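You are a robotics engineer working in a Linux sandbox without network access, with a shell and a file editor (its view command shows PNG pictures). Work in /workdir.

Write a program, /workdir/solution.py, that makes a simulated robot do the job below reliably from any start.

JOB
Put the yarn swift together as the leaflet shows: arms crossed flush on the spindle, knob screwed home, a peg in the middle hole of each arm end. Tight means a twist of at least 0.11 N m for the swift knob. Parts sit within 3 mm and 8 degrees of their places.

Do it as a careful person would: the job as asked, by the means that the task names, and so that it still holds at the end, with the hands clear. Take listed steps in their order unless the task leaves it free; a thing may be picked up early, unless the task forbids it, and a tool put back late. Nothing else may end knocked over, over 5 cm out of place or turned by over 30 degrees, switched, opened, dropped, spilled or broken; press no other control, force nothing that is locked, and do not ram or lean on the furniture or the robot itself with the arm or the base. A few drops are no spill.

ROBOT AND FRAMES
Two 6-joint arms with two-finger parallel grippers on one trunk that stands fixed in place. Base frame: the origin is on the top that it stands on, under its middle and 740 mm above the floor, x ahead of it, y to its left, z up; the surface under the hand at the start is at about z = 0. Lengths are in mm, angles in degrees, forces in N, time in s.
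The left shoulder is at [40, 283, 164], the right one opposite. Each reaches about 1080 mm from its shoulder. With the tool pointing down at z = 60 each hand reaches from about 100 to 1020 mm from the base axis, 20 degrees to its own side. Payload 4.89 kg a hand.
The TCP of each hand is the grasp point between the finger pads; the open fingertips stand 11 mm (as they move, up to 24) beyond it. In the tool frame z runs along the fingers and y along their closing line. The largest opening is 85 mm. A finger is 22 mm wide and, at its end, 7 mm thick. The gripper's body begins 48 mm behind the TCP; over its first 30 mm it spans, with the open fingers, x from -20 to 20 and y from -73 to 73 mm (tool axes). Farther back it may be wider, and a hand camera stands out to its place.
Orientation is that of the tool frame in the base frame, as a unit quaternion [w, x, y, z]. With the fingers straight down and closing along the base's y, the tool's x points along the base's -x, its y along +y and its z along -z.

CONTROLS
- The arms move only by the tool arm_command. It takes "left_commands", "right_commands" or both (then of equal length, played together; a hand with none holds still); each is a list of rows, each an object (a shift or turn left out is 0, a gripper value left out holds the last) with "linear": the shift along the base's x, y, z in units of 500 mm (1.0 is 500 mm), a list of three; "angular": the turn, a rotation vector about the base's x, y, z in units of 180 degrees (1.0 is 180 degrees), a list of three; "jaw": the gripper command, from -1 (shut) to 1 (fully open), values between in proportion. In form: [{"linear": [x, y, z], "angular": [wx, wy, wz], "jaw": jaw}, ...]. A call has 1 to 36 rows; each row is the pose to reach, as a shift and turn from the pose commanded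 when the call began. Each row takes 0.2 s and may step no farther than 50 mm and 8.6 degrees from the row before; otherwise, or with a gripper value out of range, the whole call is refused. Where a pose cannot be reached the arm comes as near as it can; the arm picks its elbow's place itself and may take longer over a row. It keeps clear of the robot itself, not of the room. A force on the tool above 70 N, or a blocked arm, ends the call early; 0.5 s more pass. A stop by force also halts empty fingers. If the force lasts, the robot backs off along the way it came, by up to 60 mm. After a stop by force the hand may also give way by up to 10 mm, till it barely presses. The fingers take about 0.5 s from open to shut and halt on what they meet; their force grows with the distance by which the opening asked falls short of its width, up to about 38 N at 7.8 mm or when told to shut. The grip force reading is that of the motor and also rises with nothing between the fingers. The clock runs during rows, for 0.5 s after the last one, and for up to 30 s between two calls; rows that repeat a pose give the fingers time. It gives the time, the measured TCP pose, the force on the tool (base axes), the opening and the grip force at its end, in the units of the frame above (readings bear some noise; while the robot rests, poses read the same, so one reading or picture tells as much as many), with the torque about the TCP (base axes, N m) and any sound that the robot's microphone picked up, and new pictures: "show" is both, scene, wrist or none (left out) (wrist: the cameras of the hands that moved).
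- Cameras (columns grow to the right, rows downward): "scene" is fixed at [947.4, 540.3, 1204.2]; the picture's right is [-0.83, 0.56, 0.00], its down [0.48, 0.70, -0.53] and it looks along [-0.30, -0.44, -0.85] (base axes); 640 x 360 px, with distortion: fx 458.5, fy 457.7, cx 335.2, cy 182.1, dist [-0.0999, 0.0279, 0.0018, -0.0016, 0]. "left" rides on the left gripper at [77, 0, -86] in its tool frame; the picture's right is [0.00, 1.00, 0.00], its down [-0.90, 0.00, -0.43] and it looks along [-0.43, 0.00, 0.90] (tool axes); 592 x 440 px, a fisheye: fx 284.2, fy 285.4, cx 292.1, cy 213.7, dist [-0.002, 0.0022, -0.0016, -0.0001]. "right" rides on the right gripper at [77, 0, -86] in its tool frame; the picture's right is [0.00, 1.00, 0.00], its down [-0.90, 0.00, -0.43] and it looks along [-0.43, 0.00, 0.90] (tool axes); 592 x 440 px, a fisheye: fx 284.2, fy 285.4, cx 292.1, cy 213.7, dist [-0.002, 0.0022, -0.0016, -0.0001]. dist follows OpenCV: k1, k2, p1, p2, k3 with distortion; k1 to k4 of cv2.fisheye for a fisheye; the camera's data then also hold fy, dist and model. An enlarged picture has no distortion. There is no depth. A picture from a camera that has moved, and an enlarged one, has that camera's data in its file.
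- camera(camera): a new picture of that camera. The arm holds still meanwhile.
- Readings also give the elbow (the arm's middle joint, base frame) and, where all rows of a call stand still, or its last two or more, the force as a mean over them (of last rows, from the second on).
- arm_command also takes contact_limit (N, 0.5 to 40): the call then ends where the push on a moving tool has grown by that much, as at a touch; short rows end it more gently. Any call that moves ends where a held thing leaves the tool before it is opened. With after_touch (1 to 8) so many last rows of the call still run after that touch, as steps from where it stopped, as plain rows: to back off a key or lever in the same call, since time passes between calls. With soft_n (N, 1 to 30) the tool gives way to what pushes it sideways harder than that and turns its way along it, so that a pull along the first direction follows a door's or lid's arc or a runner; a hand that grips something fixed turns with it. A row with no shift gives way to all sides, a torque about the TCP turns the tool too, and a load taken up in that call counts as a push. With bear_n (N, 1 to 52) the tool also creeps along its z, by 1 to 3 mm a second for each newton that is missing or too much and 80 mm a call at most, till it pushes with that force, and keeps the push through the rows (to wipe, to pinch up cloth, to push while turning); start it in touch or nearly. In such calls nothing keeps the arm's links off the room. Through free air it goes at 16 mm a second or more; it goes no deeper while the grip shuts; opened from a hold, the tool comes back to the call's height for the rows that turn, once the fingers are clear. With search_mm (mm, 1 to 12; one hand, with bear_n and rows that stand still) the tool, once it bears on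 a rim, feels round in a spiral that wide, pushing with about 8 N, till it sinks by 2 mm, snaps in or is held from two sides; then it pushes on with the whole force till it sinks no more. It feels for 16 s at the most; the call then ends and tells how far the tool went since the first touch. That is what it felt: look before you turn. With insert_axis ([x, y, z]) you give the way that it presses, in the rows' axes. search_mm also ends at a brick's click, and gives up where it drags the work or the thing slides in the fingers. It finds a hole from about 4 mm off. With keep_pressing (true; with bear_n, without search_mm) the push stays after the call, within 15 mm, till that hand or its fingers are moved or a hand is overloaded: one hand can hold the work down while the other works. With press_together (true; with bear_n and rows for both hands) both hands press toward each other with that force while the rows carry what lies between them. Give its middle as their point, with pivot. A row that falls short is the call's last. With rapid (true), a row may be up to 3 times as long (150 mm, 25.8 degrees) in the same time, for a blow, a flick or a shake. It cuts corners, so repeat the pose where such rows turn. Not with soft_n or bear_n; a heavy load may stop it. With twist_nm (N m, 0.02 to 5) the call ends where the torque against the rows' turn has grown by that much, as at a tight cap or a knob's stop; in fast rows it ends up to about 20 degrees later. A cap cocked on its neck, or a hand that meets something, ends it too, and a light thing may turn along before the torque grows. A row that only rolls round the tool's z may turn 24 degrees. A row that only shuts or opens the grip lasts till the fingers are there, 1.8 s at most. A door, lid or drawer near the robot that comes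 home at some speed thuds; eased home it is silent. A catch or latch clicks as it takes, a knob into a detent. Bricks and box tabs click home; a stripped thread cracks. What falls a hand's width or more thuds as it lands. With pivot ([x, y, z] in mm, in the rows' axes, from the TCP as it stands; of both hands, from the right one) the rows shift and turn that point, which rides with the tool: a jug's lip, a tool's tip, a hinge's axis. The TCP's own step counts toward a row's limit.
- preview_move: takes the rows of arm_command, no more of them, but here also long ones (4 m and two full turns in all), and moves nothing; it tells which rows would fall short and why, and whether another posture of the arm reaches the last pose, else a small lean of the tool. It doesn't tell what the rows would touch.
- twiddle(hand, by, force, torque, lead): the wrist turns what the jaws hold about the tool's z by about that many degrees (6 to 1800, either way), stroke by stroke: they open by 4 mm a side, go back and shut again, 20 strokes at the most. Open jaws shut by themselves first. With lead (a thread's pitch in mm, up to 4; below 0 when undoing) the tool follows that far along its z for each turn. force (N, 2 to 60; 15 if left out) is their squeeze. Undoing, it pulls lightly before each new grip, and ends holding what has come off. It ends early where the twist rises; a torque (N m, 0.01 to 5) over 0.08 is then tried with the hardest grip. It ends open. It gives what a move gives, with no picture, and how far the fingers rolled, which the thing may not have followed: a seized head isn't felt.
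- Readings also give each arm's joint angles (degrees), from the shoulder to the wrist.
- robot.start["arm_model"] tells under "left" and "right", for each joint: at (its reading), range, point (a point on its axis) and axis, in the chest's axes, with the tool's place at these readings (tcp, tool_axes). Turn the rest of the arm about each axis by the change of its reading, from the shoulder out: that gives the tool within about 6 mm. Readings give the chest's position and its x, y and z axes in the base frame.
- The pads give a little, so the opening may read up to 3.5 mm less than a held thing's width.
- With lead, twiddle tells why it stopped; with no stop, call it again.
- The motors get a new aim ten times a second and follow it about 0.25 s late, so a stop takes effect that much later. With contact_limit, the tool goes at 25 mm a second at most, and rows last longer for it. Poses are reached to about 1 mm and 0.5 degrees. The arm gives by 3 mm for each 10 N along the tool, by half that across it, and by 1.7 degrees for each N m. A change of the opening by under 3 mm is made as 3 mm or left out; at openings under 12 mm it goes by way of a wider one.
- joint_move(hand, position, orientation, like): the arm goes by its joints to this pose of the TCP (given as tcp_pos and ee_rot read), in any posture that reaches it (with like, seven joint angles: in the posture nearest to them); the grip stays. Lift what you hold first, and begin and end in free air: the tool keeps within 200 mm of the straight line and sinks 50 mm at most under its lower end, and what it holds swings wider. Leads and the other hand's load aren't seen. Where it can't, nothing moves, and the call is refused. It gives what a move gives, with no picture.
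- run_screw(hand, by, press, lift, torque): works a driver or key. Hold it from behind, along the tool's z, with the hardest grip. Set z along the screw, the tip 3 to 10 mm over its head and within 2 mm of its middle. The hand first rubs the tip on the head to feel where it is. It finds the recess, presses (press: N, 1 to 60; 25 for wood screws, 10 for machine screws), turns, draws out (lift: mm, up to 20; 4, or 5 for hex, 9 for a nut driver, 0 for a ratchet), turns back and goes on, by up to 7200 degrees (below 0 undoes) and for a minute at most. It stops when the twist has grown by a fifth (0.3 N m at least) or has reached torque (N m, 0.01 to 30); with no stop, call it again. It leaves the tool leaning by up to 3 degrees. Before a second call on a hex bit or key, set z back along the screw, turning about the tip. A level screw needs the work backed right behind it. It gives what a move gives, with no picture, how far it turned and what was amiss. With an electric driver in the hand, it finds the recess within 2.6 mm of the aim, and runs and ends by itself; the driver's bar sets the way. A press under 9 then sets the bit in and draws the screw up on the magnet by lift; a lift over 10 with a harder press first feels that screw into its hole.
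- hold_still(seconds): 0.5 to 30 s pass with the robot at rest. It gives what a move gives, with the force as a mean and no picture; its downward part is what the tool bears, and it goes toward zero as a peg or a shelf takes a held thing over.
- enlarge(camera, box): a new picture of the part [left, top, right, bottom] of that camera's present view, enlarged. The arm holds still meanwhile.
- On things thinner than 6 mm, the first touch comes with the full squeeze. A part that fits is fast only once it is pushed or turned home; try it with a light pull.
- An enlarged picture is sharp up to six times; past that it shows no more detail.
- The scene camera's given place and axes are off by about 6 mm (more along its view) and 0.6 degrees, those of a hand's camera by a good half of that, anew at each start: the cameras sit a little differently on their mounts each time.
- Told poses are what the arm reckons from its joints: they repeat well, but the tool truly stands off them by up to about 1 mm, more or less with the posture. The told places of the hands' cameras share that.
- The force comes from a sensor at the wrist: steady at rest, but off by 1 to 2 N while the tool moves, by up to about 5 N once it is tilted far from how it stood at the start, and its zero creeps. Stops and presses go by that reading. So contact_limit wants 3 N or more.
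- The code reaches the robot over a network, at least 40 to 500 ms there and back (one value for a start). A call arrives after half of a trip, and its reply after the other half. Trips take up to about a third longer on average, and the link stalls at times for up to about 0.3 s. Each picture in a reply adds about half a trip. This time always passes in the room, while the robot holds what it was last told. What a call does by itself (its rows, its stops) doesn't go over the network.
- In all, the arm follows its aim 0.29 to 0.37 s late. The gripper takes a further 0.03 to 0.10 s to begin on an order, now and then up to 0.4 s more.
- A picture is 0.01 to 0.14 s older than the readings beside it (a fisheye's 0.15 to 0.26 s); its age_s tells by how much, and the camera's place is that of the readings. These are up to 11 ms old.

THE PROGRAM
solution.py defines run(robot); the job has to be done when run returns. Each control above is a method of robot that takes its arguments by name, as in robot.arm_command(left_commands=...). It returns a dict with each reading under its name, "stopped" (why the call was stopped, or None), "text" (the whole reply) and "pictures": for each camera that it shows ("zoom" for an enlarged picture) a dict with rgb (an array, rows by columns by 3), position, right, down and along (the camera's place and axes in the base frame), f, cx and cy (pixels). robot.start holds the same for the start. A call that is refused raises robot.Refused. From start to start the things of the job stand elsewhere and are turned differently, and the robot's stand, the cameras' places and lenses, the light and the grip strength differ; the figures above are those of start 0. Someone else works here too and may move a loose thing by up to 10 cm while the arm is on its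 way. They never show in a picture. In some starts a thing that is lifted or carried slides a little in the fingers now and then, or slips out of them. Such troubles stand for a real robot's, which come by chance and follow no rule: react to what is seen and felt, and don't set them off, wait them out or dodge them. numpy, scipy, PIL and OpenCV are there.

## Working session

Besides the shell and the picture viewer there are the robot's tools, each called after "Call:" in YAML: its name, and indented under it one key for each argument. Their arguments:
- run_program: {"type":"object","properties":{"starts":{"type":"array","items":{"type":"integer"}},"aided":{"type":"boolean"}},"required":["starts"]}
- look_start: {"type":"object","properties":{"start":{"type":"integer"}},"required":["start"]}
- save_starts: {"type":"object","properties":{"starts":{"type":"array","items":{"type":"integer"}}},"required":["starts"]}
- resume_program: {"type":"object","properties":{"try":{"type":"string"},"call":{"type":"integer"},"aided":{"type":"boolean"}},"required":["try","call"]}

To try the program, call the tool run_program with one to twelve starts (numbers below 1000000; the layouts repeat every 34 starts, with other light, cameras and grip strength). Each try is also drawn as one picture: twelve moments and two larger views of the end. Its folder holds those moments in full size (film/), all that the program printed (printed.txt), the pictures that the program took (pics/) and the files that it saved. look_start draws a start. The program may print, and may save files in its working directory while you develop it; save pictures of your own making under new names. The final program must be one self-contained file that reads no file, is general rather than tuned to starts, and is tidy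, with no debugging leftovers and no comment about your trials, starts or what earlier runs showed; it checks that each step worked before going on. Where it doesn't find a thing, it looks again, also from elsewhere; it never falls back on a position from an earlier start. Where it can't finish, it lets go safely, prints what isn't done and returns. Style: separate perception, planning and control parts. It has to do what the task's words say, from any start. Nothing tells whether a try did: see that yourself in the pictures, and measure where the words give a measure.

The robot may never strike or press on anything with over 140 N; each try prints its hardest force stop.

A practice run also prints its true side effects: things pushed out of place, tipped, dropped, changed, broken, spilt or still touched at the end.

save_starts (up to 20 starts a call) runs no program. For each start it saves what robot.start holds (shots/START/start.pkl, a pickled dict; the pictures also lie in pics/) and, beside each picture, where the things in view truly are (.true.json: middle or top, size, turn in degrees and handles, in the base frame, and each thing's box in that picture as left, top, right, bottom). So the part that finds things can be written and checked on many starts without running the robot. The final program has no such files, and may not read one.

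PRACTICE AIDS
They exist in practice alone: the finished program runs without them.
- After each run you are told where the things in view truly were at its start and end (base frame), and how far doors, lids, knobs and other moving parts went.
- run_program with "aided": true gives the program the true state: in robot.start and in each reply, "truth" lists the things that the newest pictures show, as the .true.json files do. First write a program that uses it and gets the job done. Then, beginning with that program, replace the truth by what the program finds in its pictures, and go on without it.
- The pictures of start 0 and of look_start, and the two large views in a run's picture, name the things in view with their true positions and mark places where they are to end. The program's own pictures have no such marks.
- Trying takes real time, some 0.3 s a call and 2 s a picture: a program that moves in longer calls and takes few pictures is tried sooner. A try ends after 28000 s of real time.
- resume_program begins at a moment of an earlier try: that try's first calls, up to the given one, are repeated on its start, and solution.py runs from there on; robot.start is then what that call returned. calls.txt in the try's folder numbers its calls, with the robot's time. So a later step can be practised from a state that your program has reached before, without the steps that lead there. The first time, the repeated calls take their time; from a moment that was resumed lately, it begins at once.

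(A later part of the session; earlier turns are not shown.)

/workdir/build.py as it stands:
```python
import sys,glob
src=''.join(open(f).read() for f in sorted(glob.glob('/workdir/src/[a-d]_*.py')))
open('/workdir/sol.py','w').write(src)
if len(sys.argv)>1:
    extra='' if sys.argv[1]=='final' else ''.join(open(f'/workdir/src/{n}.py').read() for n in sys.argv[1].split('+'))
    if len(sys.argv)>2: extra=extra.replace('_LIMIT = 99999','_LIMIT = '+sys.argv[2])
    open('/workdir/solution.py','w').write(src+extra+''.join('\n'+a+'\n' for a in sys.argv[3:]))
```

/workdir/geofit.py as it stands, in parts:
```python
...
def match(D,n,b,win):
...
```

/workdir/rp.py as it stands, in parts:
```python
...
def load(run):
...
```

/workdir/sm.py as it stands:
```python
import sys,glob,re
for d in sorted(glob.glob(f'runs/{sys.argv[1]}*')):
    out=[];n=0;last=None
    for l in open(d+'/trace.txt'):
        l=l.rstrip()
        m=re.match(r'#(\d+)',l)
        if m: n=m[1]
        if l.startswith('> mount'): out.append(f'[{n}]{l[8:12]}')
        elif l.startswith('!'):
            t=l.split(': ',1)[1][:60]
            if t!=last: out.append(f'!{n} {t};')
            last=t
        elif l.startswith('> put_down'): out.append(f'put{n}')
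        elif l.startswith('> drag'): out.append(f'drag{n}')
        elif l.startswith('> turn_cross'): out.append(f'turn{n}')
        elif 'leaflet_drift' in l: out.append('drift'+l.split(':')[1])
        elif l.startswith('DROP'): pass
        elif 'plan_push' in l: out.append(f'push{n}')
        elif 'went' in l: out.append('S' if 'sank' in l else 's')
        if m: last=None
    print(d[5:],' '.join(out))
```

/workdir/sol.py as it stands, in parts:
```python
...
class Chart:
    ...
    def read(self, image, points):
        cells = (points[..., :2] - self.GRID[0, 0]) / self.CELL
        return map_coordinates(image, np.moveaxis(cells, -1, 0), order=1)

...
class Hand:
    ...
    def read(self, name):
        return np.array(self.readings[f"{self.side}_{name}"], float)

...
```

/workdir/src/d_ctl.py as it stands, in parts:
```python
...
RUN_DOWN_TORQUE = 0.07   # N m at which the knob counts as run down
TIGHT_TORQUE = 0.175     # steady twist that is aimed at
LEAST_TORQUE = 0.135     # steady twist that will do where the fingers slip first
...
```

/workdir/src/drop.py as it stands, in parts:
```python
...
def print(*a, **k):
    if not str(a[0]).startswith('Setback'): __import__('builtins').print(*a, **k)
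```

Call:
run_program:
  starts: [173,175,183,185,187,189,192,194,195,198,200,201]
  aided: true

```text
start 173: the program ran to its end; ended at 771 s after 372 calls; force stops 0; side effects: none; picture: runs/027_start173/film.png
truly, at the start (base frame, mm): swift stand middle [529.0, -106.0, 31.0], turned -133.0 degrees; pale arm middle [493.0, -384.0, 27.0], turned -172.0 degrees; dark arm middle [502.0, -487.0, 27.0], turned -6.0 degrees; swift peg middle [428.0, 176.0, 55.0], turned 75.0 degrees; swift peg middle [448.0, 254.0, 55.0], turned 75.0 degrees; swift peg middle [500.0, 157.0, 55.0], turned 75.0 degrees; swift peg middle [521.0, 235.0, 55.0], turned 75.0 degrees; swift knob middle [635.0, 237.0, 30.0], turned 3.0 degrees; swift arm board middle [498.0, -419.0, 9.0], turned 98.0 degrees; swift peg board middle [510.0, 196.0, 9.0], turned 75.0 degrees; swift leaflet middle [175.0, -20.0, 133.0], turned 87.0 degrees
truly, at the end (base frame, mm): swift stand middle [528.0, -106.0, 31.0], turned -134.0 degrees; pale arm middle [528.0, -106.0, 41.0], turned -133.0 degrees; dark arm middle [528.0, -106.0, 41.0], turned -43.0 degrees; swift peg middle [620.0, -8.0, 87.0], turned 53.0 degrees; swift peg middle [626.0, -197.0, 87.0], turned 33.0 degrees; swift peg middle [437.0, -204.0, 87.0], turned 63.0 degrees; swift peg middle [430.0, -15.0, 87.0], turned 123.0 degrees; swift knob middle [528.0, -106.0, 63.0], turned 158.0 degrees
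The swift is put together.
real 1060s cpu 62s calls 373

start 175: the program ran to its end; ended at 700 s after 351 calls; force stops 0; side effects: none; picture: runs/027_start175/film.png
truly, at the start (base frame, mm): swift stand middle [538.0, -43.0, 31.0], turned 14.0 degrees; pale arm middle [501.0, -263.0, 27.0], turned -177.0 degrees; dark arm middle [505.0, -333.0, 27.0], turned -177.0 degrees; swift peg middle [426.0, 218.0, 55.0], turned 90.0 degrees; swift peg middle [427.0, 298.0, 55.0], turned 90.0 degrees; swift peg middle [501.0, 218.0, 55.0], turned 90.0 degrees; swift peg middle [502.0, 298.0, 55.0], turned 90.0 degrees; swift knob middle [577.0, 321.0, 30.0], turned 56.0 degrees; swift arm board middle [503.0, -298.0, 9.0], turned 93.0 degrees; swift peg board middle [501.0, 258.0, 9.0], turned 90.0 degrees; swift leaflet middle [205.0, 37.0, 133.0], turned 99.0 degrees
truly, at the end (base frame, mm): swift stand middle [535.0, -43.0, 31.0], turned 14.0 degrees; pale arm middle [536.0, -43.0, 41.0], turned -166.0 degrees; dark arm middle [535.0, -43.0, 41.0], turned 104.0 degrees; swift peg middle [502.0, 87.0, 87.0], turned 114.0 degrees; swift peg middle [666.0, -10.0, 87.0], turned 134.0 degrees; swift peg middle [406.0, -75.0, 87.0], turned 34.0 degrees; swift peg middle [568.0, -173.0, 87.0], turned 64.0 degrees; swift knob middle [535.0, -43.0, 63.0], turned -151.0 degrees
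The swift is put together.
real 973s cpu 71s calls 352

start 183: the program ran to its end; ended at 715 s after 341 calls; force stops 0; side effects: none; picture: runs/027_start183/film.png
truly, at the start (base frame, mm): swift stand middle [499.0, -95.0, 31.0], turned -120.0 degrees; pale arm middle [502.0, -323.0, 27.0], turned -12.0 degrees; dark arm middle [511.0, -404.0, 27.0], turned 170.0 degrees; swift peg middle [445.0, 211.0, 55.0], turned 102.0 degrees; swift peg middle [428.0, 290.0, 55.0], turned 102.0 degrees; swift peg middle [518.0, 227.0, 55.0], turned 102.0 degrees; swift peg middle [502.0, 305.0, 55.0], turned 102.0 degrees; swift knob middle [610.0, 326.0, 30.0], turned 14.0 degrees; swift arm board middle [516.0, -369.0, 9.0], turned 80.0 degrees; swift peg board middle [510.0, 266.0, 9.0], turned 102.0 degrees; swift leaflet middle [185.0, 13.0, 133.0], turned 95.0 degrees
truly, at the end (base frame, mm): swift stand middle [498.0, -93.0, 31.0], turned -121.0 degrees; pale arm middle [498.0, -93.0, 41.0], turned -30.0 degrees; dark arm middle [498.0, -93.0, 41.0], turned -120.0 degrees; swift peg middle [432.0, -209.0, 87.0], turned 83.0 degrees; swift peg middle [564.0, 23.0, 87.0], turned 72.0 degrees; swift peg middle [382.0, -27.0, 87.0], turned 163.0 degrees; swift peg middle [614.0, -159.0, 87.0], turned 142.0 degrees; swift knob middle [498.0, -93.0, 63.0], turned 166.0 degrees
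The swift is put together.
real 967s cpu 56s calls 342

start 185: the program ran to its end; ended at 872 s after 415 calls; force stops 0; side effects: none; picture: runs/027_start185/film.png
truly, at the start (base frame, mm): swift stand middle [506.0, -23.0, 31.0], turned -131.0 degrees; pale arm middle [494.0, -273.0, 27.0], turned -175.0 degrees; dark arm middle [500.0, -343.0, 27.0], turned -175.0 degrees; swift peg middle [433.0, 221.0, 55.0], turned 101.0 degrees; swift peg middle [419.0, 299.0, 55.0], turned 101.0 degrees; swift peg middle [507.0, 234.0, 55.0], turned 101.0 degrees; swift peg middle [492.0, 313.0, 55.0], turned 101.0 degrees; swift knob middle [660.0, 375.0, 12.0], turned -82.0 degrees; swift peg board middle [500.0, 274.0, 9.0], turned 101.0 degrees; swift arm board middle [497.0, -308.0, 9.0], turned 95.0 degrees; swift leaflet middle [187.0, -15.0, 133.0], turned 86.0 degrees
truly, at the end (base frame, mm): swift stand middle [507.0, -23.0, 31.0], turned -131.0 degrees; pale arm middle [507.0, -23.0, 41.0], turned -131.0 degrees; dark arm middle [507.0, -23.0, 41.0], turned 139.0 degrees; swift peg middle [420.0, -123.0, 87.0], turned 70.0 degrees; swift peg middle [407.0, 65.0, 87.0], turned 149.0 degrees; swift peg middle [596.0, 78.0, 87.0], turned 58.0 degrees; swift peg middle [608.0, -111.0, 87.0], turned 109.0 degrees; swift knob middle [507.0, -23.0, 63.0], turned 161.0 degrees
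The swift is put together.
real 1195s cpu 105s calls 416

start 187: the program ran to its end; ended at 737 s after 346 calls; force stops 0; side effects: none; picture: runs/027_start187/film.png
truly, at the start (base frame, mm): swift stand middle [489.0, -88.0, 31.0], turned 50.0 degrees; pale arm middle [520.0, -345.0, 27.0], turned 170.0 degrees; dark arm middle [507.0, -414.0, 27.0], turned 170.0 degrees; swift peg middle [418.0, 216.0, 55.0], turned 83.0 degrees; swift peg middle [428.0, 295.0, 55.0], turned 83.0 degrees; swift peg middle [492.0, 207.0, 55.0], turned 83.0 degrees; swift peg middle [502.0, 286.0, 55.0], turned 83.0 degrees; swift knob middle [571.0, 167.0, 30.0], turned 78.0 degrees; swift peg board middle [497.0, 247.0, 9.0], turned 83.0 degrees; swift arm board middle [513.0, -380.0, 9.0], turned 80.0 degrees; swift leaflet middle [192.0, 30.0, 133.0], turned 86.0 degrees
truly, at the end (base frame, mm): swift stand middle [490.0, -89.0, 31.0], turned 49.0 degrees; pale arm middle [490.0, -89.0, 41.0], turned 141.0 degrees; dark arm middle [490.0, -89.0, 41.0], turned -129.0 degrees; swift peg middle [574.0, 15.0, 87.0], turned 64.0 degrees; swift peg middle [593.0, -173.0, 87.0], turned 64.0 degrees; swift peg middle [405.0, -192.0, 87.0], turned 53.0 degrees; swift peg middle [386.0, -4.0, 87.0], turned 134.0 degrees; swift knob middle [490.0, -89.0, 63.0], turned 177.0 degrees
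The swift is put together.
real 993s cpu 54s calls 347

start 189: the program ran to its end; ended at 728 s after 350 calls; force stops 0; side effects: none; picture: runs/027_start189/film.png
truly, at the start (base frame, mm): swift stand middle [481.0, -63.0, 31.0], turned 60.0 degrees; pale arm middle [513.0, -348.0, 27.0], turned 175.0 degrees; dark arm middle [507.0, -418.0, 27.0], turned 175.0 degrees; swift peg middle [449.0, 214.0, 55.0], turned 101.0 degrees; swift peg middle [434.0, 292.0, 55.0], turned 101.0 degrees; swift peg middle [522.0, 228.0, 55.0], turned 101.0 degrees; swift peg middle [507.0, 307.0, 55.0], turned 101.0 degrees; swift knob middle [590.0, 227.0, 30.0], turned -157.0 degrees; swift arm board middle [510.0, -383.0, 9.0], turned 85.0 degrees; swift peg board middle [515.0, 267.0, 9.0], turned 101.0 degrees
truly, at the end (base frame, mm): swift stand middle [475.0, -59.0, 31.0], turned 58.0 degrees; pale arm middle [475.0, -59.0, 41.0], turned 150.0 degrees; dark arm middle [475.0, -59.0, 41.0], turned -120.0 degrees; swift peg middle [408.0, -175.0, 87.0], turned 91.0 degrees; swift peg middle [541.0, 57.0, 87.0], turned 72.0 degrees; swift peg middle [359.0, 7.0, 87.0], turned 162.0 degrees; swift peg middle [591.0, -125.0, 87.0], turned 1.0 degrees; swift knob middle [475.0, -59.0, 63.0], turned -38.0 degrees
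The swift is put together.
real 995s cpu 55s calls 351

start 192: the program ran to its end; ended at 886 s after 397 calls; force stops 0; side effects: none; picture: runs/027_start192/film.png
truly, at the start (base frame, mm): swift stand middle [514.0, -48.0, 31.0], turned -70.0 degrees; pale arm middle [500.0, -339.0, 27.0], turned 164.0 degrees; dark arm middle [481.0, -407.0, 27.0], turned 164.0 degrees; swift peg middle [457.0, 202.0, 55.0], turned 91.0 degrees; swift peg middle [455.0, 282.0, 55.0], turned 91.0 degrees; swift peg middle [532.0, 204.0, 55.0], turned 91.0 degrees; swift peg middle [530.0, 284.0, 55.0], turned 91.0 degrees; swift knob middle [645.0, 233.0, 30.0], turned 64.0 degrees; swift peg board middle [531.0, 244.0, 9.0], turned 91.0 degrees; swift arm board middle [491.0, -373.0, 9.0], turned 74.0 degrees; swift leaflet middle [208.0, 74.0, 133.0], turned 101.0 degrees
truly, at the end (base frame, mm): swift stand middle [514.0, -49.0, 31.0], turned -70.0 degrees; pale arm middle [514.0, -49.0, 41.0], turned -160.0 degrees; dark arm middle [514.0, -49.0, 41.0], turned 110.0 degrees; swift peg middle [388.0, -94.0, 87.0], turned 150.0 degrees; swift peg middle [469.0, 77.0, 87.0], turned 71.0 degrees; swift peg middle [559.0, -175.0, 87.0], turned 71.0 degrees; swift peg middle [640.0, -4.0, 87.0], turned 151.0 degrees; swift knob middle [514.0, -49.0, 63.0], turned -153.0 degrees
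The swift is put together.
real 1152s cpu 85s calls 398

start 194: the program ran to its end; ended at 982 s after 418 calls; force stops 0; side effects: none; picture: runs/027_start194/film.png
truly, at the start (base frame, mm): swift stand middle [540.0, 3.0, 31.0], turned 119.0 degrees; pale arm middle [489.0, -257.0, 27.0], turned -174.0 degrees; dark arm middle [497.0, -327.0, 27.0], turned -174.0 degrees; swift peg middle [443.0, 260.0, 55.0], turned 113.0 degrees; swift peg middle [411.0, 333.0, 55.0], turned 113.0 degrees; swift peg middle [512.0, 290.0, 55.0], turned 113.0 degrees; swift peg middle [480.0, 363.0, 55.0], turned 113.0 degrees; swift knob middle [576.0, 423.0, 30.0], turned 80.0 degrees; swift peg board middle [496.0, 326.0, 9.0], turned 113.0 degrees; swift leaflet middle [175.0, 37.0, 133.0], turned 94.0 degrees; swift arm board middle [493.0, -292.0, 9.0], turned 96.0 degrees
truly, at the end (base frame, mm): swift stand middle [540.0, 4.0, 31.0], turned 119.0 degrees; pale arm middle [540.0, 3.0, 41.0], turned -151.0 degrees; dark arm middle [540.0, 4.0, 41.0], turned 119.0 degrees; swift peg middle [604.0, -114.0, 87.0], turned 92.0 degrees; swift peg middle [658.0, 68.0, 87.0], turned 172.0 degrees; swift peg middle [423.0, -60.0, 87.0], turned -8.0 degrees; swift peg middle [475.0, 121.0, 87.0], turned 72.0 degrees; swift knob middle [540.0, 4.0, 63.0], turned 139.0 degrees
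The swift is put together.
real 1303s cpu 117s calls 419

start 195: the program ran to its end; ended at 717 s after 347 calls; force stops 0; side effects: none; picture: runs/027_start195/film.png
truly, at the start (base frame, mm): swift stand middle [466.0, -62.0, 31.0], turned -1.0 degrees; pale arm middle [476.0, -316.0, 27.0], turned 172.0 degrees; dark arm middle [485.0, -386.0, 27.0], turned 172.0 degrees; swift peg middle [456.0, 217.0, 55.0], turned 91.0 degrees; swift peg middle [454.0, 297.0, 55.0], turned 91.0 degrees; swift peg middle [531.0, 219.0, 55.0], turned 91.0 degrees; swift peg middle [530.0, 299.0, 55.0], turned 91.0 degrees; swift knob middle [594.0, 229.0, 30.0], turned 135.0 degrees; swift peg board middle [530.0, 259.0, 9.0], turned 91.0 degrees; swift arm board middle [490.0, -352.0, 9.0], turned 82.0 degrees; swift leaflet middle [196.0, 15.0, 133.0], turned 99.0 degrees
truly, at the end (base frame, mm): swift stand middle [464.0, -60.0, 31.0], turned -1.0 degrees; pale arm middle [464.0, -60.0, 41.0], turned 164.0 degrees; dark arm middle [464.0, -60.0, 41.0], turned -106.0 degrees; swift peg middle [428.0, -189.0, 87.0], turned 85.0 degrees; swift peg middle [500.0, 69.0, 87.0], turned 76.0 degrees; swift peg middle [336.0, -23.0, 87.0], turned 5.0 degrees; swift peg middle [592.0, -96.0, 87.0], turned 45.0 degrees; swift knob middle [464.0, -60.0, 63.0], turned -69.0 degrees
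Setback: the arms cannot be turned
The swift is put together.
real 980s cpu 61s calls 348

start 198: the program ran to its end; ended at 690 s after 338 calls; force stops 0; side effects: none; picture: runs/027_start198/film.png
truly, at the start (base frame, mm): swift stand middle [483.0, -15.0, 31.0], turned -119.0 degrees; pale arm middle [490.0, -242.0, 27.0], turned -172.0 degrees; dark arm middle [500.0, -312.0, 27.0], turned -172.0 degrees; swift peg middle [448.0, 295.0, 55.0], turned 94.0 degrees; swift peg middle [442.0, 375.0, 55.0], turned 94.0 degrees; swift peg middle [523.0, 300.0, 55.0], turned 94.0 degrees; swift peg middle [517.0, 380.0, 55.0], turned 94.0 degrees; swift knob middle [598.0, 367.0, 30.0], turned 173.0 degrees; swift peg board middle [520.0, 340.0, 9.0], turned 94.0 degrees; swift arm board middle [495.0, -277.0, 9.0], turned 98.0 degrees; swift leaflet middle [179.0, -4.0, 133.0], turned 90.0 degrees
truly, at the end (base frame, mm): swift stand middle [484.0, -15.0, 31.0], turned -119.0 degrees; pale arm middle [485.0, -15.0, 41.0], turned 152.0 degrees; dark arm middle [484.0, -15.0, 41.0], turned -118.0 degrees; swift peg middle [422.0, -133.0, 87.0], turned 66.0 degrees; swift peg middle [546.0, 103.0, 87.0], turned 56.0 degrees; swift peg middle [366.0, 46.0, 87.0], turned 157.0 degrees; swift peg middle [603.0, -78.0, 87.0], turned -24.0 degrees; swift knob middle [484.0, -15.0, 63.0], turned -69.0 degrees
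The swift is put together.
real 915s cpu 56s calls 339

start 200: the program ran to its end; ended at 987 s after 379 calls; force stops 0; side effects: none; picture: runs/027_start200/film.png
truly, at the start (base frame, mm): swift stand middle [496.0, 34.0, 31.0], turned -70.0 degrees; pale arm middle [500.0, -234.0, 25.0], turned -20.0 degrees; dark arm middle [494.0, -383.0, 27.0], turned -26.0 degrees; swift peg middle [437.0, 275.0, 55.0], turned 80.0 degrees; swift peg middle [451.0, 354.0, 55.0], turned 80.0 degrees; swift peg middle [511.0, 262.0, 55.0], turned 80.0 degrees; swift peg middle [525.0, 340.0, 55.0], turned 80.0 degrees; swift knob middle [627.0, 341.0, 30.0], turned -141.0 degrees; swift peg board middle [518.0, 301.0, 9.0], turned 80.0 degrees; swift arm board middle [495.0, -317.0, 9.0], turned 81.0 degrees; swift leaflet middle [223.0, 137.0, 133.0], turned 94.0 degrees
truly, at the end (base frame, mm): swift stand middle [494.0, 28.0, 31.0], turned -71.0 degrees; pale arm middle [494.0, 28.0, 41.0], turned 20.0 degrees; dark arm middle [494.0, 28.0, 41.0], turned -70.0 degrees; swift peg middle [368.0, -18.0, 87.0], turned 10.0 degrees; swift peg middle [447.0, 153.0, 87.0], turned 50.0 degrees; swift peg middle [540.0, -97.0, 87.0], turned 100.0 degrees; swift peg middle [619.0, 74.0, 87.0], turned 9.0 degrees; swift knob middle [494.0, 28.0, 63.0], turned 62.0 degrees
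The swift is put together.
real 1285s cpu 97s calls 380

start 201: the program ran to its end; ended at 628 s after 337 calls; force stops 0; side effects: none; picture: runs/027_start201/film.png
truly, at the start (base frame, mm): swift stand middle [470.0, -29.0, 31.0], turned 154.0 degrees; pale arm middle [519.0, -254.0, 27.0], turned 179.0 degrees; dark arm middle [518.0, -324.0, 27.0], turned 179.0 degrees; swift peg middle [436.0, 214.0, 55.0], turned 92.0 degrees; swift peg middle [433.0, 294.0, 55.0], turned 92.0 degrees; swift peg middle [511.0, 216.0, 55.0], turned 92.0 degrees; swift peg middle [508.0, 296.0, 55.0], turned 92.0 degrees; swift knob middle [626.0, 188.0, 30.0], turned -98.0 degrees; swift arm board middle [518.0, -289.0, 9.0], turned 89.0 degrees; swift peg board middle [509.0, 256.0, 9.0], turned 92.0 degrees
truly, at the end (base frame, mm): swift stand middle [470.0, -29.0, 31.0], turned 153.0 degrees; pale arm middle [470.0, -29.0, 41.0], turned 154.0 degrees; dark arm middle [470.0, -29.0, 41.0], turned -116.0 degrees; swift peg middle [410.0, -149.0, 87.0], turned 85.0 degrees; swift peg middle [529.0, 91.0, 87.0], turned 65.0 degrees; swift peg middle [350.0, 31.0, 87.0], turned -5.0 degrees; swift peg middle [590.0, -88.0, 87.0], turned -15.0 degrees; swift knob middle [470.0, -29.0, 63.0], turned -5.0 degrees
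The swift is put together.
real 858s cpu 54s calls 338
```

```bash
cd /workdir && python3 sm.py 027; cat > st.py <<'EOF'
"""knob twist and largest forces of a run"""
import sys,glob,re,numpy as np
for d in sorted(glob.glob(f'runs/{sys.argv[1]}*')):
    T=open(d+'/trace.txt').read().split('\n'); tw=[]; on=False; big=[]; ctx=''; slack=None; last=None
    for l in T:
        if l.startswith('>'): ctx=l[2:12].strip(); 
        if l.startswith('> tighten'): on=True; tw=[]
        m=re.match(r'#(\d+) t.* F\[(.*?)\] T\[(.*?)\] w([\d.]+)',l)
        if m:
            F=np.array(m[2].split(','),float); Tq=np.array(m[3].split(','),float)
            if on:
                if float(m[4])>38: on=False; slack=Tq[2]
                else: tw.append(Tq[2])
            big.append((round(float(np.linalg.norm(F))),int(m[1]),ctx))
    print(d[5:],'twist',np.round(np.array(tw[-7:])-slack,2) if tw else None,len(tw),sorted(big)[-2:])
EOF
python3 st.py 027
```

```text
027_start173 [28]pale S [68]dark S [99]knob drift [32.2  6. ] drift [32.2  6. ] push231 drift [-4.1  2. ] [241]peg [272]peg [307]peg [338]peg drift [-4.1  2. ]
027_start175 [28]pale [62]dark S [96]knob S drift [ 9.8 -2. ] [223]peg [252]peg [281]peg [315]peg drift [ 8.6 -2. ]
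027_start183 [28]pale [60]dark S [91]knob drift [ 6.8 -2. ] [213]peg [244]peg [273]peg [302]peg drift [ 7.2 -2. ]
027_start185 [28]pale S [67]dark S [107]knob put125 [134]knob put151 [159]knob drift [-7.4  0. ] [285]peg [314]peg [345]peg [374]peg drift [-7.4  0. ]
027_start187 [28]pale S [59]dark S [90]knob drift [4. 0.] [216]peg [245]peg [276]peg [312]peg drift [4. 0.]
027_start189 [28]pale [60]dark S [93]knob drift [ 0.1 -0. ] [223]peg [254]peg [285]peg [314]peg drift [ 0.1 -0. ]
027_start192 [28]pale [60]dark S [97]knob put116 [123]knob drift [10.  0.] [258]peg [295]peg [328]peg [359]peg drift [10.  0.]
027_start194 [28]pale [66]dark S [100]knob put118 [125]knob put146 [153]knob drift [ 41.7 -12. ] drift [ 41.7 -12. ] push276 drift [-11.2  -4. ] [286]peg [317]peg [351]peg [383]peg drift [-11.5  -4. ]
027_start195 [28]pale [61]dark S [92]knob drift [-2.3  0. ] [215]peg [248]peg [277]peg [313]peg drift [-2.8  0. ] turn346 !346 the arms cannot be turned;
027_start198 [28]pale [60]dark S [91]knob drift [-4.  0.] [211]peg [240]peg [275]peg [304]peg drift [-4.  0.]
027_start200 [28]pale S s [64]dark [95]knob put114 [122]knob drift [-4.3 -0. ] [249]peg [279]peg [315]peg [345]peg drift [-3.4 -0. ]
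027_start201 [28]pale [60]dark [92]knob drift [-3.6  0. ] [214]peg [243]peg [274]peg [303]peg drift [-3.6  0. ]
027_start173 twist [0.12 0.11 0.17 0.17 0.13 0.12 0.13] 22 [(8, 362, 'drive'), (9, 206, 'tighten')]
027_start175 twist [0.16 0.13 0.11 0.13 0.3  0.27 0.22] 13 [(8, 276, 'drive'), (9, 247, 'drive')]
027_start183 twist [0.16 0.15 0.19 0.21 0.16 0.15 0.15] 17 [(8, 268, 'drive'), (9, 331, 'drive')]
027_start185 twist [0.16 0.15 0.16 0.17 0.22 0.13 0.11] 21 [(8, 309, 'drive'), (8, 369, 'drive')]
027_start187 twist [0.17 0.17 0.22 0.19 0.15 0.15 0.14] 21 [(7, 271, 'drive'), (8, 336, 'drive')]
027_start189 twist [0.17 0.18 0.18 0.26 0.19 0.16 0.13] 19 [(8, 340, 'drive'), (9, 249, 'drive')]
027_start192 twist [0.16 0.17 0.16 0.23 0.24 0.11 0.1 ] 22 [(9, 155, 'run_down'), (9, 387, 'drive')]
027_start194 twist [0.18 0.13 0.19 0.19 0.09 0.08 0.09] 19 [(8, 378, 'drive'), (8, 408, 'drive')]
027_start195 twist [0.13 0.16 0.17 0.15 0.17 0.14 0.11] 15 [(8, 202, 'tighten'), (8, 337, 'drive')]
027_start198 twist [0.13 0.13 0.15 0.16 0.16 0.14 0.15] 14 [(8, 299, 'drive'), (8, 328, 'drive')]
027_start200 twist [0.13 0.15 0.13 0.23 0.19 0.05 0.06] 19 [(7, 369, 'drive'), (9, 339, 'drive')]
027_start201 twist [0.14 0.16 0.13 0.15 0.26 0.21 0.21] 17 [(8, 119, 'run_down'), (8, 269, 'drive')]
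```

View /workdir/runs/027_start195/film.png

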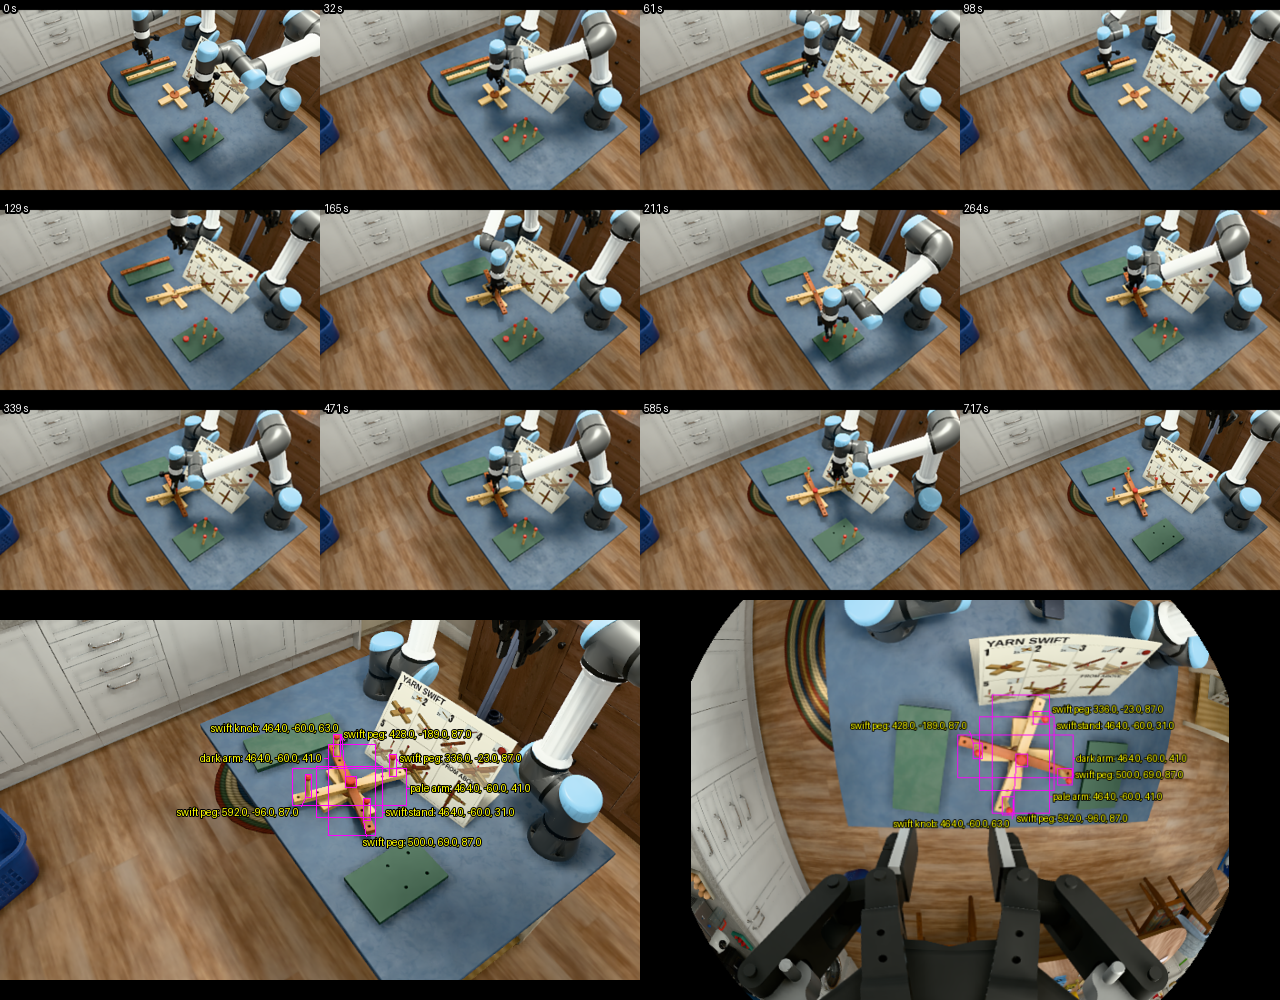

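```bash
cd /workdir; python3 - <<'EOF'
import pickle,glob,re,numpy as np
for d in sorted(glob.glob('runs/027*')):
    L=pickle.load(open(d+'/rec.pkl','rb')); T=open(d+'/trace.txt').read().split('\n')
    k=[i for i,l in enumerate(T) if l.startswith('> tighten')][0]; n=int(re.match(r'#(\d+)',T[k+1])[1]); h='left' if 'left_commands' in L[n][1] else 'right'
    tz=lambda i:L[i][2][h+'_ft_torque'][2]
    mv=[i for i in range(n-45,n+60) if L[i][0]=='arm_command' and h+'_commands' in L[i][1]]
    free=[tz(i) for i in mv if L[i][2][h+'_width']>38 and abs(L[i][2][h+'_tcp_pos'][2]-L[n][2][h+'_tcp_pos'][2])<50]
    used=tz(n-2); seq=[]; i=n
    while L[i][2][h+'_width']<38: seq.append(tz(i)); i+=1
    z=np.mean(free)
    print(d[14:],f'free {z:+.3f} sd {np.std(free):.3f} n{len(free)} used{used-z:+.2f} g{L[n][2][h+"_grip_force"]:.0f}',' '.join(f'{100*(s-z):.0f}' for s in seq))
EOF
```

```text
173 free -0.007 sd 0.012 n22 used-0.01 g28 -1 -1 -3 6 6 8 10 6 11 16 12 14 15 14 16 13 12 18 18 14 13 14
175 free +0.010 sd 0.008 n21 used-0.00 g38 11 8 14 13 18 14 17 14 12 14 31 28 23
183 free +0.010 sd 0.008 n23 used+0.00 g40 0 0 1 11 12 14 14 14 15 16 16 15 19 21 16 15 15
185 free -0.010 sd 0.007 n22 used-0.02 g32 -4 -5 5 7 8 9 7 13 9 7 11 17 15 15 15 14 15 16 21 12 10
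187 free +0.017 sd 0.008 n23 used+0.00 g41 1 0 10 5 12 11 11 12 10 17 15 14 16 18 17 17 22 19 15 15 14
189 free +0.004 sd 0.009 n21 used+0.01 g43 -3 -0 -3 10 8 11 10 14 8 13 16 20 17 18 18 26 19 16 13
192 free -0.000 sd 0.008 n21 used+0.01 g23 1 1 1 8 8 11 9 13 14 14 16 17 17 17 18 16 17 16 23 24 11 10
194 free -0.005 sd 0.013 n24 used+0.00 g34 -1 1 10 12 11 17 9 13 13 12 16 13 19 14 20 20 10 9 10
195 free +0.006 sd 0.008 n21 used-0.01 g28 -2 -1 -1 9 10 5 5 9 13 16 17 15 17 14 11
198 free -0.005 sd 0.011 n22 used-0.01 g41 0 -1 -2 9 10 11 12 14 14 16 17 17 15 16
200 free +0.018 sd 0.006 n22 used+0.00 g43 1 1 12 11 13 15 16 15 15 13 14 18 12 14 12 22 18 4 5
201 free -0.005 sd 0.006 n23 used+0.01 g27 2 3 3 9 13 13 13 11 16 10 15 17 14 16 27 22 22
```

```bash
cd /workdir && sed -i 's/^TIGHT_TORQUE = 0.175     # steady/TIGHT_TORQUE = 0.2       # steady/' src/d_ctl.py && grep -n "^TIGHT" src/d_ctl.py; for d in runs/01[2-9]* runs/02[0-7]*; do [ -f $d/trace.txt ] || continue; n=$(grep -c "^! mount: .*slipped" $d/trace.txt); dr=$(grep -c -E "^DROP|FLIPPED" $d/trace.txt); echo -n "${d#runs/}:$n$([ $dr -gt 0 ] && echo d) " | sed 's/_start/\//'; done; echo; grep -l crack runs/*/trace.txt | head
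```

```text
10:TIGHT_TORQUE = 0.2       # steady twist that is aimed at
016/2:0 016/3:0 017/10:0 017/3:0 017/5:0 017/6:0 018/10:0 018/3:0 018/6:0 018/9:0 019/0:0 019/13:1 019/18:0 019/22:1 019/29:0 019/33:1 019/7:0 019/9:0 020/1:1d 020/13:3d 020/15:0d 020/27:0d 020/30:0d 020/9:0d 022/1:0d 022/13:0d 022/15:0d 022/22:1d 022/24:0d 022/25:6d 022/27:0d 022/3:0d 023/0:0 023/1:0 023/12:0 023/15:0 023/4:0 023/7:0 024/15:0 025/15:0d 025/16:0d 025/2:0 025/26:1d 025/29:0 025/9:0d 026/2:4d 026/26:1d 026/29:0 027/173:0 027/175:0 027/183:0 027/185:0 027/187:0 027/189:0 027/192:0 027/194:0 027/195:0 027/198:0 027/200:0 027/201:0 
```

```bash
cd /workdir && python3 build.py hook+drop+force 1100 && echo ok
```

```text
ok
```

Call:
run_program:
  starts: [25,33,206,213,220,231]
  aided: true

```text
start 25: the program ran to its end; ended at 1429 s after 751 calls; force stops 0; side effects: none; picture: runs/028_start25/film.png
truly, at the start (base frame, mm): swift stand middle [466.0, -62.0, 31.0], turned -1.0 degrees; pale arm middle [476.0, -316.0, 27.0], turned 172.0 degrees; dark arm middle [485.0, -386.0, 27.0], turned 172.0 degrees; swift peg middle [456.0, 217.0, 55.0], turned 91.0 degrees; swift peg middle [454.0, 297.0, 55.0], turned 91.0 degrees; swift peg middle [531.0, 219.0, 55.0], turned 91.0 degrees; swift peg middle [530.0, 299.0, 55.0], turned 91.0 degrees; swift knob middle [594.0, 229.0, 30.0], turned 135.0 degrees; swift peg board middle [530.0, 259.0, 9.0], turned 91.0 degrees; swift arm board middle [490.0, -352.0, 9.0], turned 82.0 degrees
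truly, at the end (base frame, mm): swift stand middle [467.0, -62.0, 31.0], turned -1.0 degrees; pale arm middle [467.0, -62.0, 41.0], turned 166.0 degrees; dark arm middle [467.0, -62.0, 41.0], turned -103.0 degrees; swift peg middle [597.0, -94.0, 87.0], turned 84.0 degrees; swift peg middle [496.0, 68.0, 87.0], turned -31.0 degrees; swift peg middle [437.0, -192.0, 87.0], turned 98.0 degrees; swift peg middle [338.0, -29.0, 87.0], turned 66.0 degrees; swift knob middle [467.0, -62.0, 63.0], turned -68.0 degrees
No knob is in sight.
The swift is put together.
real 1850s cpu 196s calls 752

start 33: the program ran to its end; ended at 2309 s after 968 calls; force stops 0; side effects: none; picture: runs/028_start33/film.png
truly, at the start (base frame, mm): swift stand middle [501.0, -51.0, 31.0], turned 163.0 degrees; pale arm middle [514.0, -334.0, 27.0], turned -169.0 degrees; dark arm middle [517.0, -475.0, 14.0], turned -172.0 degrees; swift peg middle [454.0, 197.0, 55.0], turned 91.0 degrees; swift peg middle [452.0, 277.0, 55.0], turned 91.0 degrees; swift peg middle [529.0, 199.0, 55.0], turned 91.0 degrees; swift peg middle [527.0, 279.0, 55.0], turned 91.0 degrees; swift knob middle [615.0, 179.0, 30.0], turned 139.0 degrees; swift peg board middle [528.0, 239.0, 9.0], turned 91.0 degrees; swift arm board middle [521.0, -368.0, 9.0], turned 101.0 degrees; swift leaflet middle [219.0, -6.0, 133.0], turned 93.0 degrees
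truly, at the end (base frame, mm): swift stand middle [503.0, -50.0, 31.0], turned 162.0 degrees; pale arm middle [503.0, -50.0, 41.0], turned -109.0 degrees; dark arm middle [503.0, -50.0, 41.0], turned -17.0 degrees; swift peg middle [547.0, 77.0, 87.0], turned 79.0 degrees; swift peg middle [376.0, -10.0, 87.0], turned 161.0 degrees; swift peg middle [631.0, -91.0, 87.0], turned 154.0 degrees; swift peg middle [459.0, -177.0, 87.0], turned 72.0 degrees; swift knob middle [503.0, -50.0, 63.0], turned -102.0 degrees
No peg is in sight.
The swift is put together.
real 2775s cpu 326s calls 969 ['140.0] the right forearm leant on something, up to 12 N ches']

start 206: the program ran to its end; ended at 1766 s after 859 calls; force stops 0; side effects: none; picture: runs/028_start206/film.png
truly, at the start (base frame, mm): swift stand middle [457.0, -5.0, 31.0], turned -25.0 degrees; pale arm middle [486.0, -290.0, 27.0], turned -179.0 degrees; dark arm middle [488.0, -360.0, 27.0], turned -179.0 degrees; swift peg middle [432.0, 215.0, 55.0], turned 91.0 degrees; swift peg middle [430.0, 295.0, 55.0], turned 91.0 degrees; swift peg middle [507.0, 217.0, 55.0], turned 91.0 degrees; swift peg middle [505.0, 297.0, 55.0], turned 91.0 degrees; swift knob middle [578.0, 326.0, 30.0], turned -17.0 degrees; swift arm board middle [487.0, -325.0, 9.0], turned 91.0 degrees; swift peg board middle [506.0, 257.0, 9.0], turned 91.0 degrees; swift leaflet middle [179.0, -32.0, 133.0], turned 85.0 degrees
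truly, at the end (base frame, mm): swift stand middle [406.0, -70.0, 31.0], turned -25.0 degrees; pale arm middle [406.0, -70.0, 41.0], turned -128.0 degrees; dark arm middle [406.0, -70.0, 41.0], turned 142.0 degrees; swift peg middle [511.0, -153.0, 87.0], turned -178.0 degrees; swift peg middle [324.0, -175.0, 87.0], turned 53.0 degrees; swift peg middle [488.0, 36.0, 87.0], turned -69.0 degrees; swift peg middle [300.0, 12.0, 87.0], turned 117.0 degrees; swift knob middle [406.0, -70.0, 63.0], turned -142.0 degrees
The swift is put together.
real 2346s cpu 222s calls 860

start 213: the program ran to its end; ended at 1643 s after 805 calls; force stops 0; side effects: none; picture: runs/028_start213/film.png
truly, at the start (base frame, mm): swift stand middle [521.0, -69.0, 31.0], turned 9.0 degrees; pale arm middle [454.0, -389.0, 27.0], turned 176.0 degrees; dark arm middle [447.0, -477.0, 27.0], turned -177.0 degrees; swift peg middle [384.0, 141.0, 55.0], turned 104.0 degrees; swift peg middle [365.0, 219.0, 55.0], turned 104.0 degrees; swift peg middle [457.0, 159.0, 55.0], turned 104.0 degrees; swift peg middle [438.0, 237.0, 55.0], turned 104.0 degrees; swift knob middle [524.0, 165.0, 30.0], turned -73.0 degrees; swift leaflet middle [173.0, -110.0, 133.0], turned 90.0 degrees; swift arm board middle [452.0, -424.0, 9.0], turned 86.0 degrees; swift peg board middle [447.0, 198.0, 9.0], turned 104.0 degrees
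truly, at the end (base frame, mm): swift stand middle [521.0, -69.0, 31.0], turned 9.0 degrees; pale arm middle [522.0, -69.0, 41.0], turned -174.0 degrees; dark arm middle [522.0, -69.0, 41.0], turned 95.0 degrees; swift peg middle [654.0, -55.0, 87.0], turned 122.0 degrees; swift peg middle [389.0, -83.0, 87.0], turned 105.0 degrees; swift peg middle [511.0, 64.0, 87.0], turned -174.0 degrees; swift peg middle [532.0, -202.0, 87.0], turned -163.0 degrees; swift knob middle [521.0, -69.0, 63.0], turned -151.0 degrees
The swift is put together.
real 2085s cpu 210s calls 806

start 220: the program ran to its end; ended at 1910 s after 817 calls; force stops 0; side effects: sw peg0 on the floor; picture: runs/028_start220/film.png
truly, at the start (base frame, mm): swift stand middle [506.0, -34.0, 31.0], turned 154.0 degrees; pale arm middle [508.0, -325.0, 27.0], turned 174.0 degrees; dark arm middle [501.0, -395.0, 27.0], turned 174.0 degrees; swift peg middle [453.0, 213.0, 55.0], turned 90.0 degrees; swift peg middle [454.0, 293.0, 55.0], turned 90.0 degrees; swift peg middle [528.0, 212.0, 55.0], turned 90.0 degrees; swift peg middle [529.0, 292.0, 55.0], turned 90.0 degrees; swift knob middle [610.0, 331.0, 30.0], turned 145.0 degrees; swift peg board middle [529.0, 252.0, 9.0], turned 90.0 degrees; swift arm board middle [504.0, -360.0, 9.0], turned 84.0 degrees
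truly, at the end (base frame, mm): swift stand middle [505.0, -33.0, 31.0], turned 154.0 degrees; pale arm middle [505.0, -33.0, 41.0], turned -39.0 degrees; dark arm middle [505.0, -33.0, 41.0], turned 53.0 degrees; swift peg middle [800.0, 55.0, -731.0], turned -17.0 degrees; swift peg middle [425.0, -140.0, 87.0], turned 34.0 degrees; swift peg middle [587.0, 72.0, 87.0], turned 79.0 degrees; swift peg middle [610.0, -115.0, 87.0], turned -35.0 degrees; swift knob middle [505.0, -33.0, 63.0], turned 43.0 degrees
No peg is in sight.
No peg is in sight.
No peg is in sight.
No peg is in sight.
Not done: peg
real 2309s cpu 221s calls 818

start 231: the program ran to its end; ended at 1273 s after 632 calls; force stops 0; side effects: none; picture: runs/028_start231/film.png
truly, at the start (base frame, mm): swift stand middle [473.0, -66.0, 31.0], turned 21.0 degrees; pale arm middle [492.0, -363.0, 27.0], turned 175.0 degrees; dark arm middle [463.0, -435.0, 27.0], turned -180.0 degrees; swift peg middle [435.0, 145.0, 55.0], turned 101.0 degrees; swift peg middle [420.0, 223.0, 55.0], turned 101.0 degrees; swift peg middle [509.0, 158.0, 55.0], turned 101.0 degrees; swift peg middle [494.0, 237.0, 55.0], turned 101.0 degrees; swift knob middle [607.0, 225.0, 30.0], turned 78.0 degrees; swift peg board middle [501.0, 198.0, 9.0], turned 101.0 degrees; swift arm board middle [489.0, -398.0, 9.0], turned 85.0 degrees; swift leaflet middle [199.0, -94.0, 133.0], turned 88.0 degrees
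truly, at the end (base frame, mm): swift stand middle [473.0, -65.0, 31.0], turned 21.0 degrees; pale arm middle [473.0, -65.0, 41.0], turned -67.0 degrees; dark arm middle [473.0, -65.0, 41.0], turned -158.0 degrees; swift peg middle [526.0, -187.0, 87.0], turned 142.0 degrees; swift peg middle [598.0, -14.0, 87.0], turned -61.0 degrees; swift peg middle [349.0, -114.0, 87.0], turned 91.0 degrees; swift peg middle [421.0, 58.0, 87.0], turned -21.0 degrees; swift knob middle [473.0, -65.0, 63.0], turned 16.0 degrees
The swift is put together.
real 1660s cpu 159s calls 633
```

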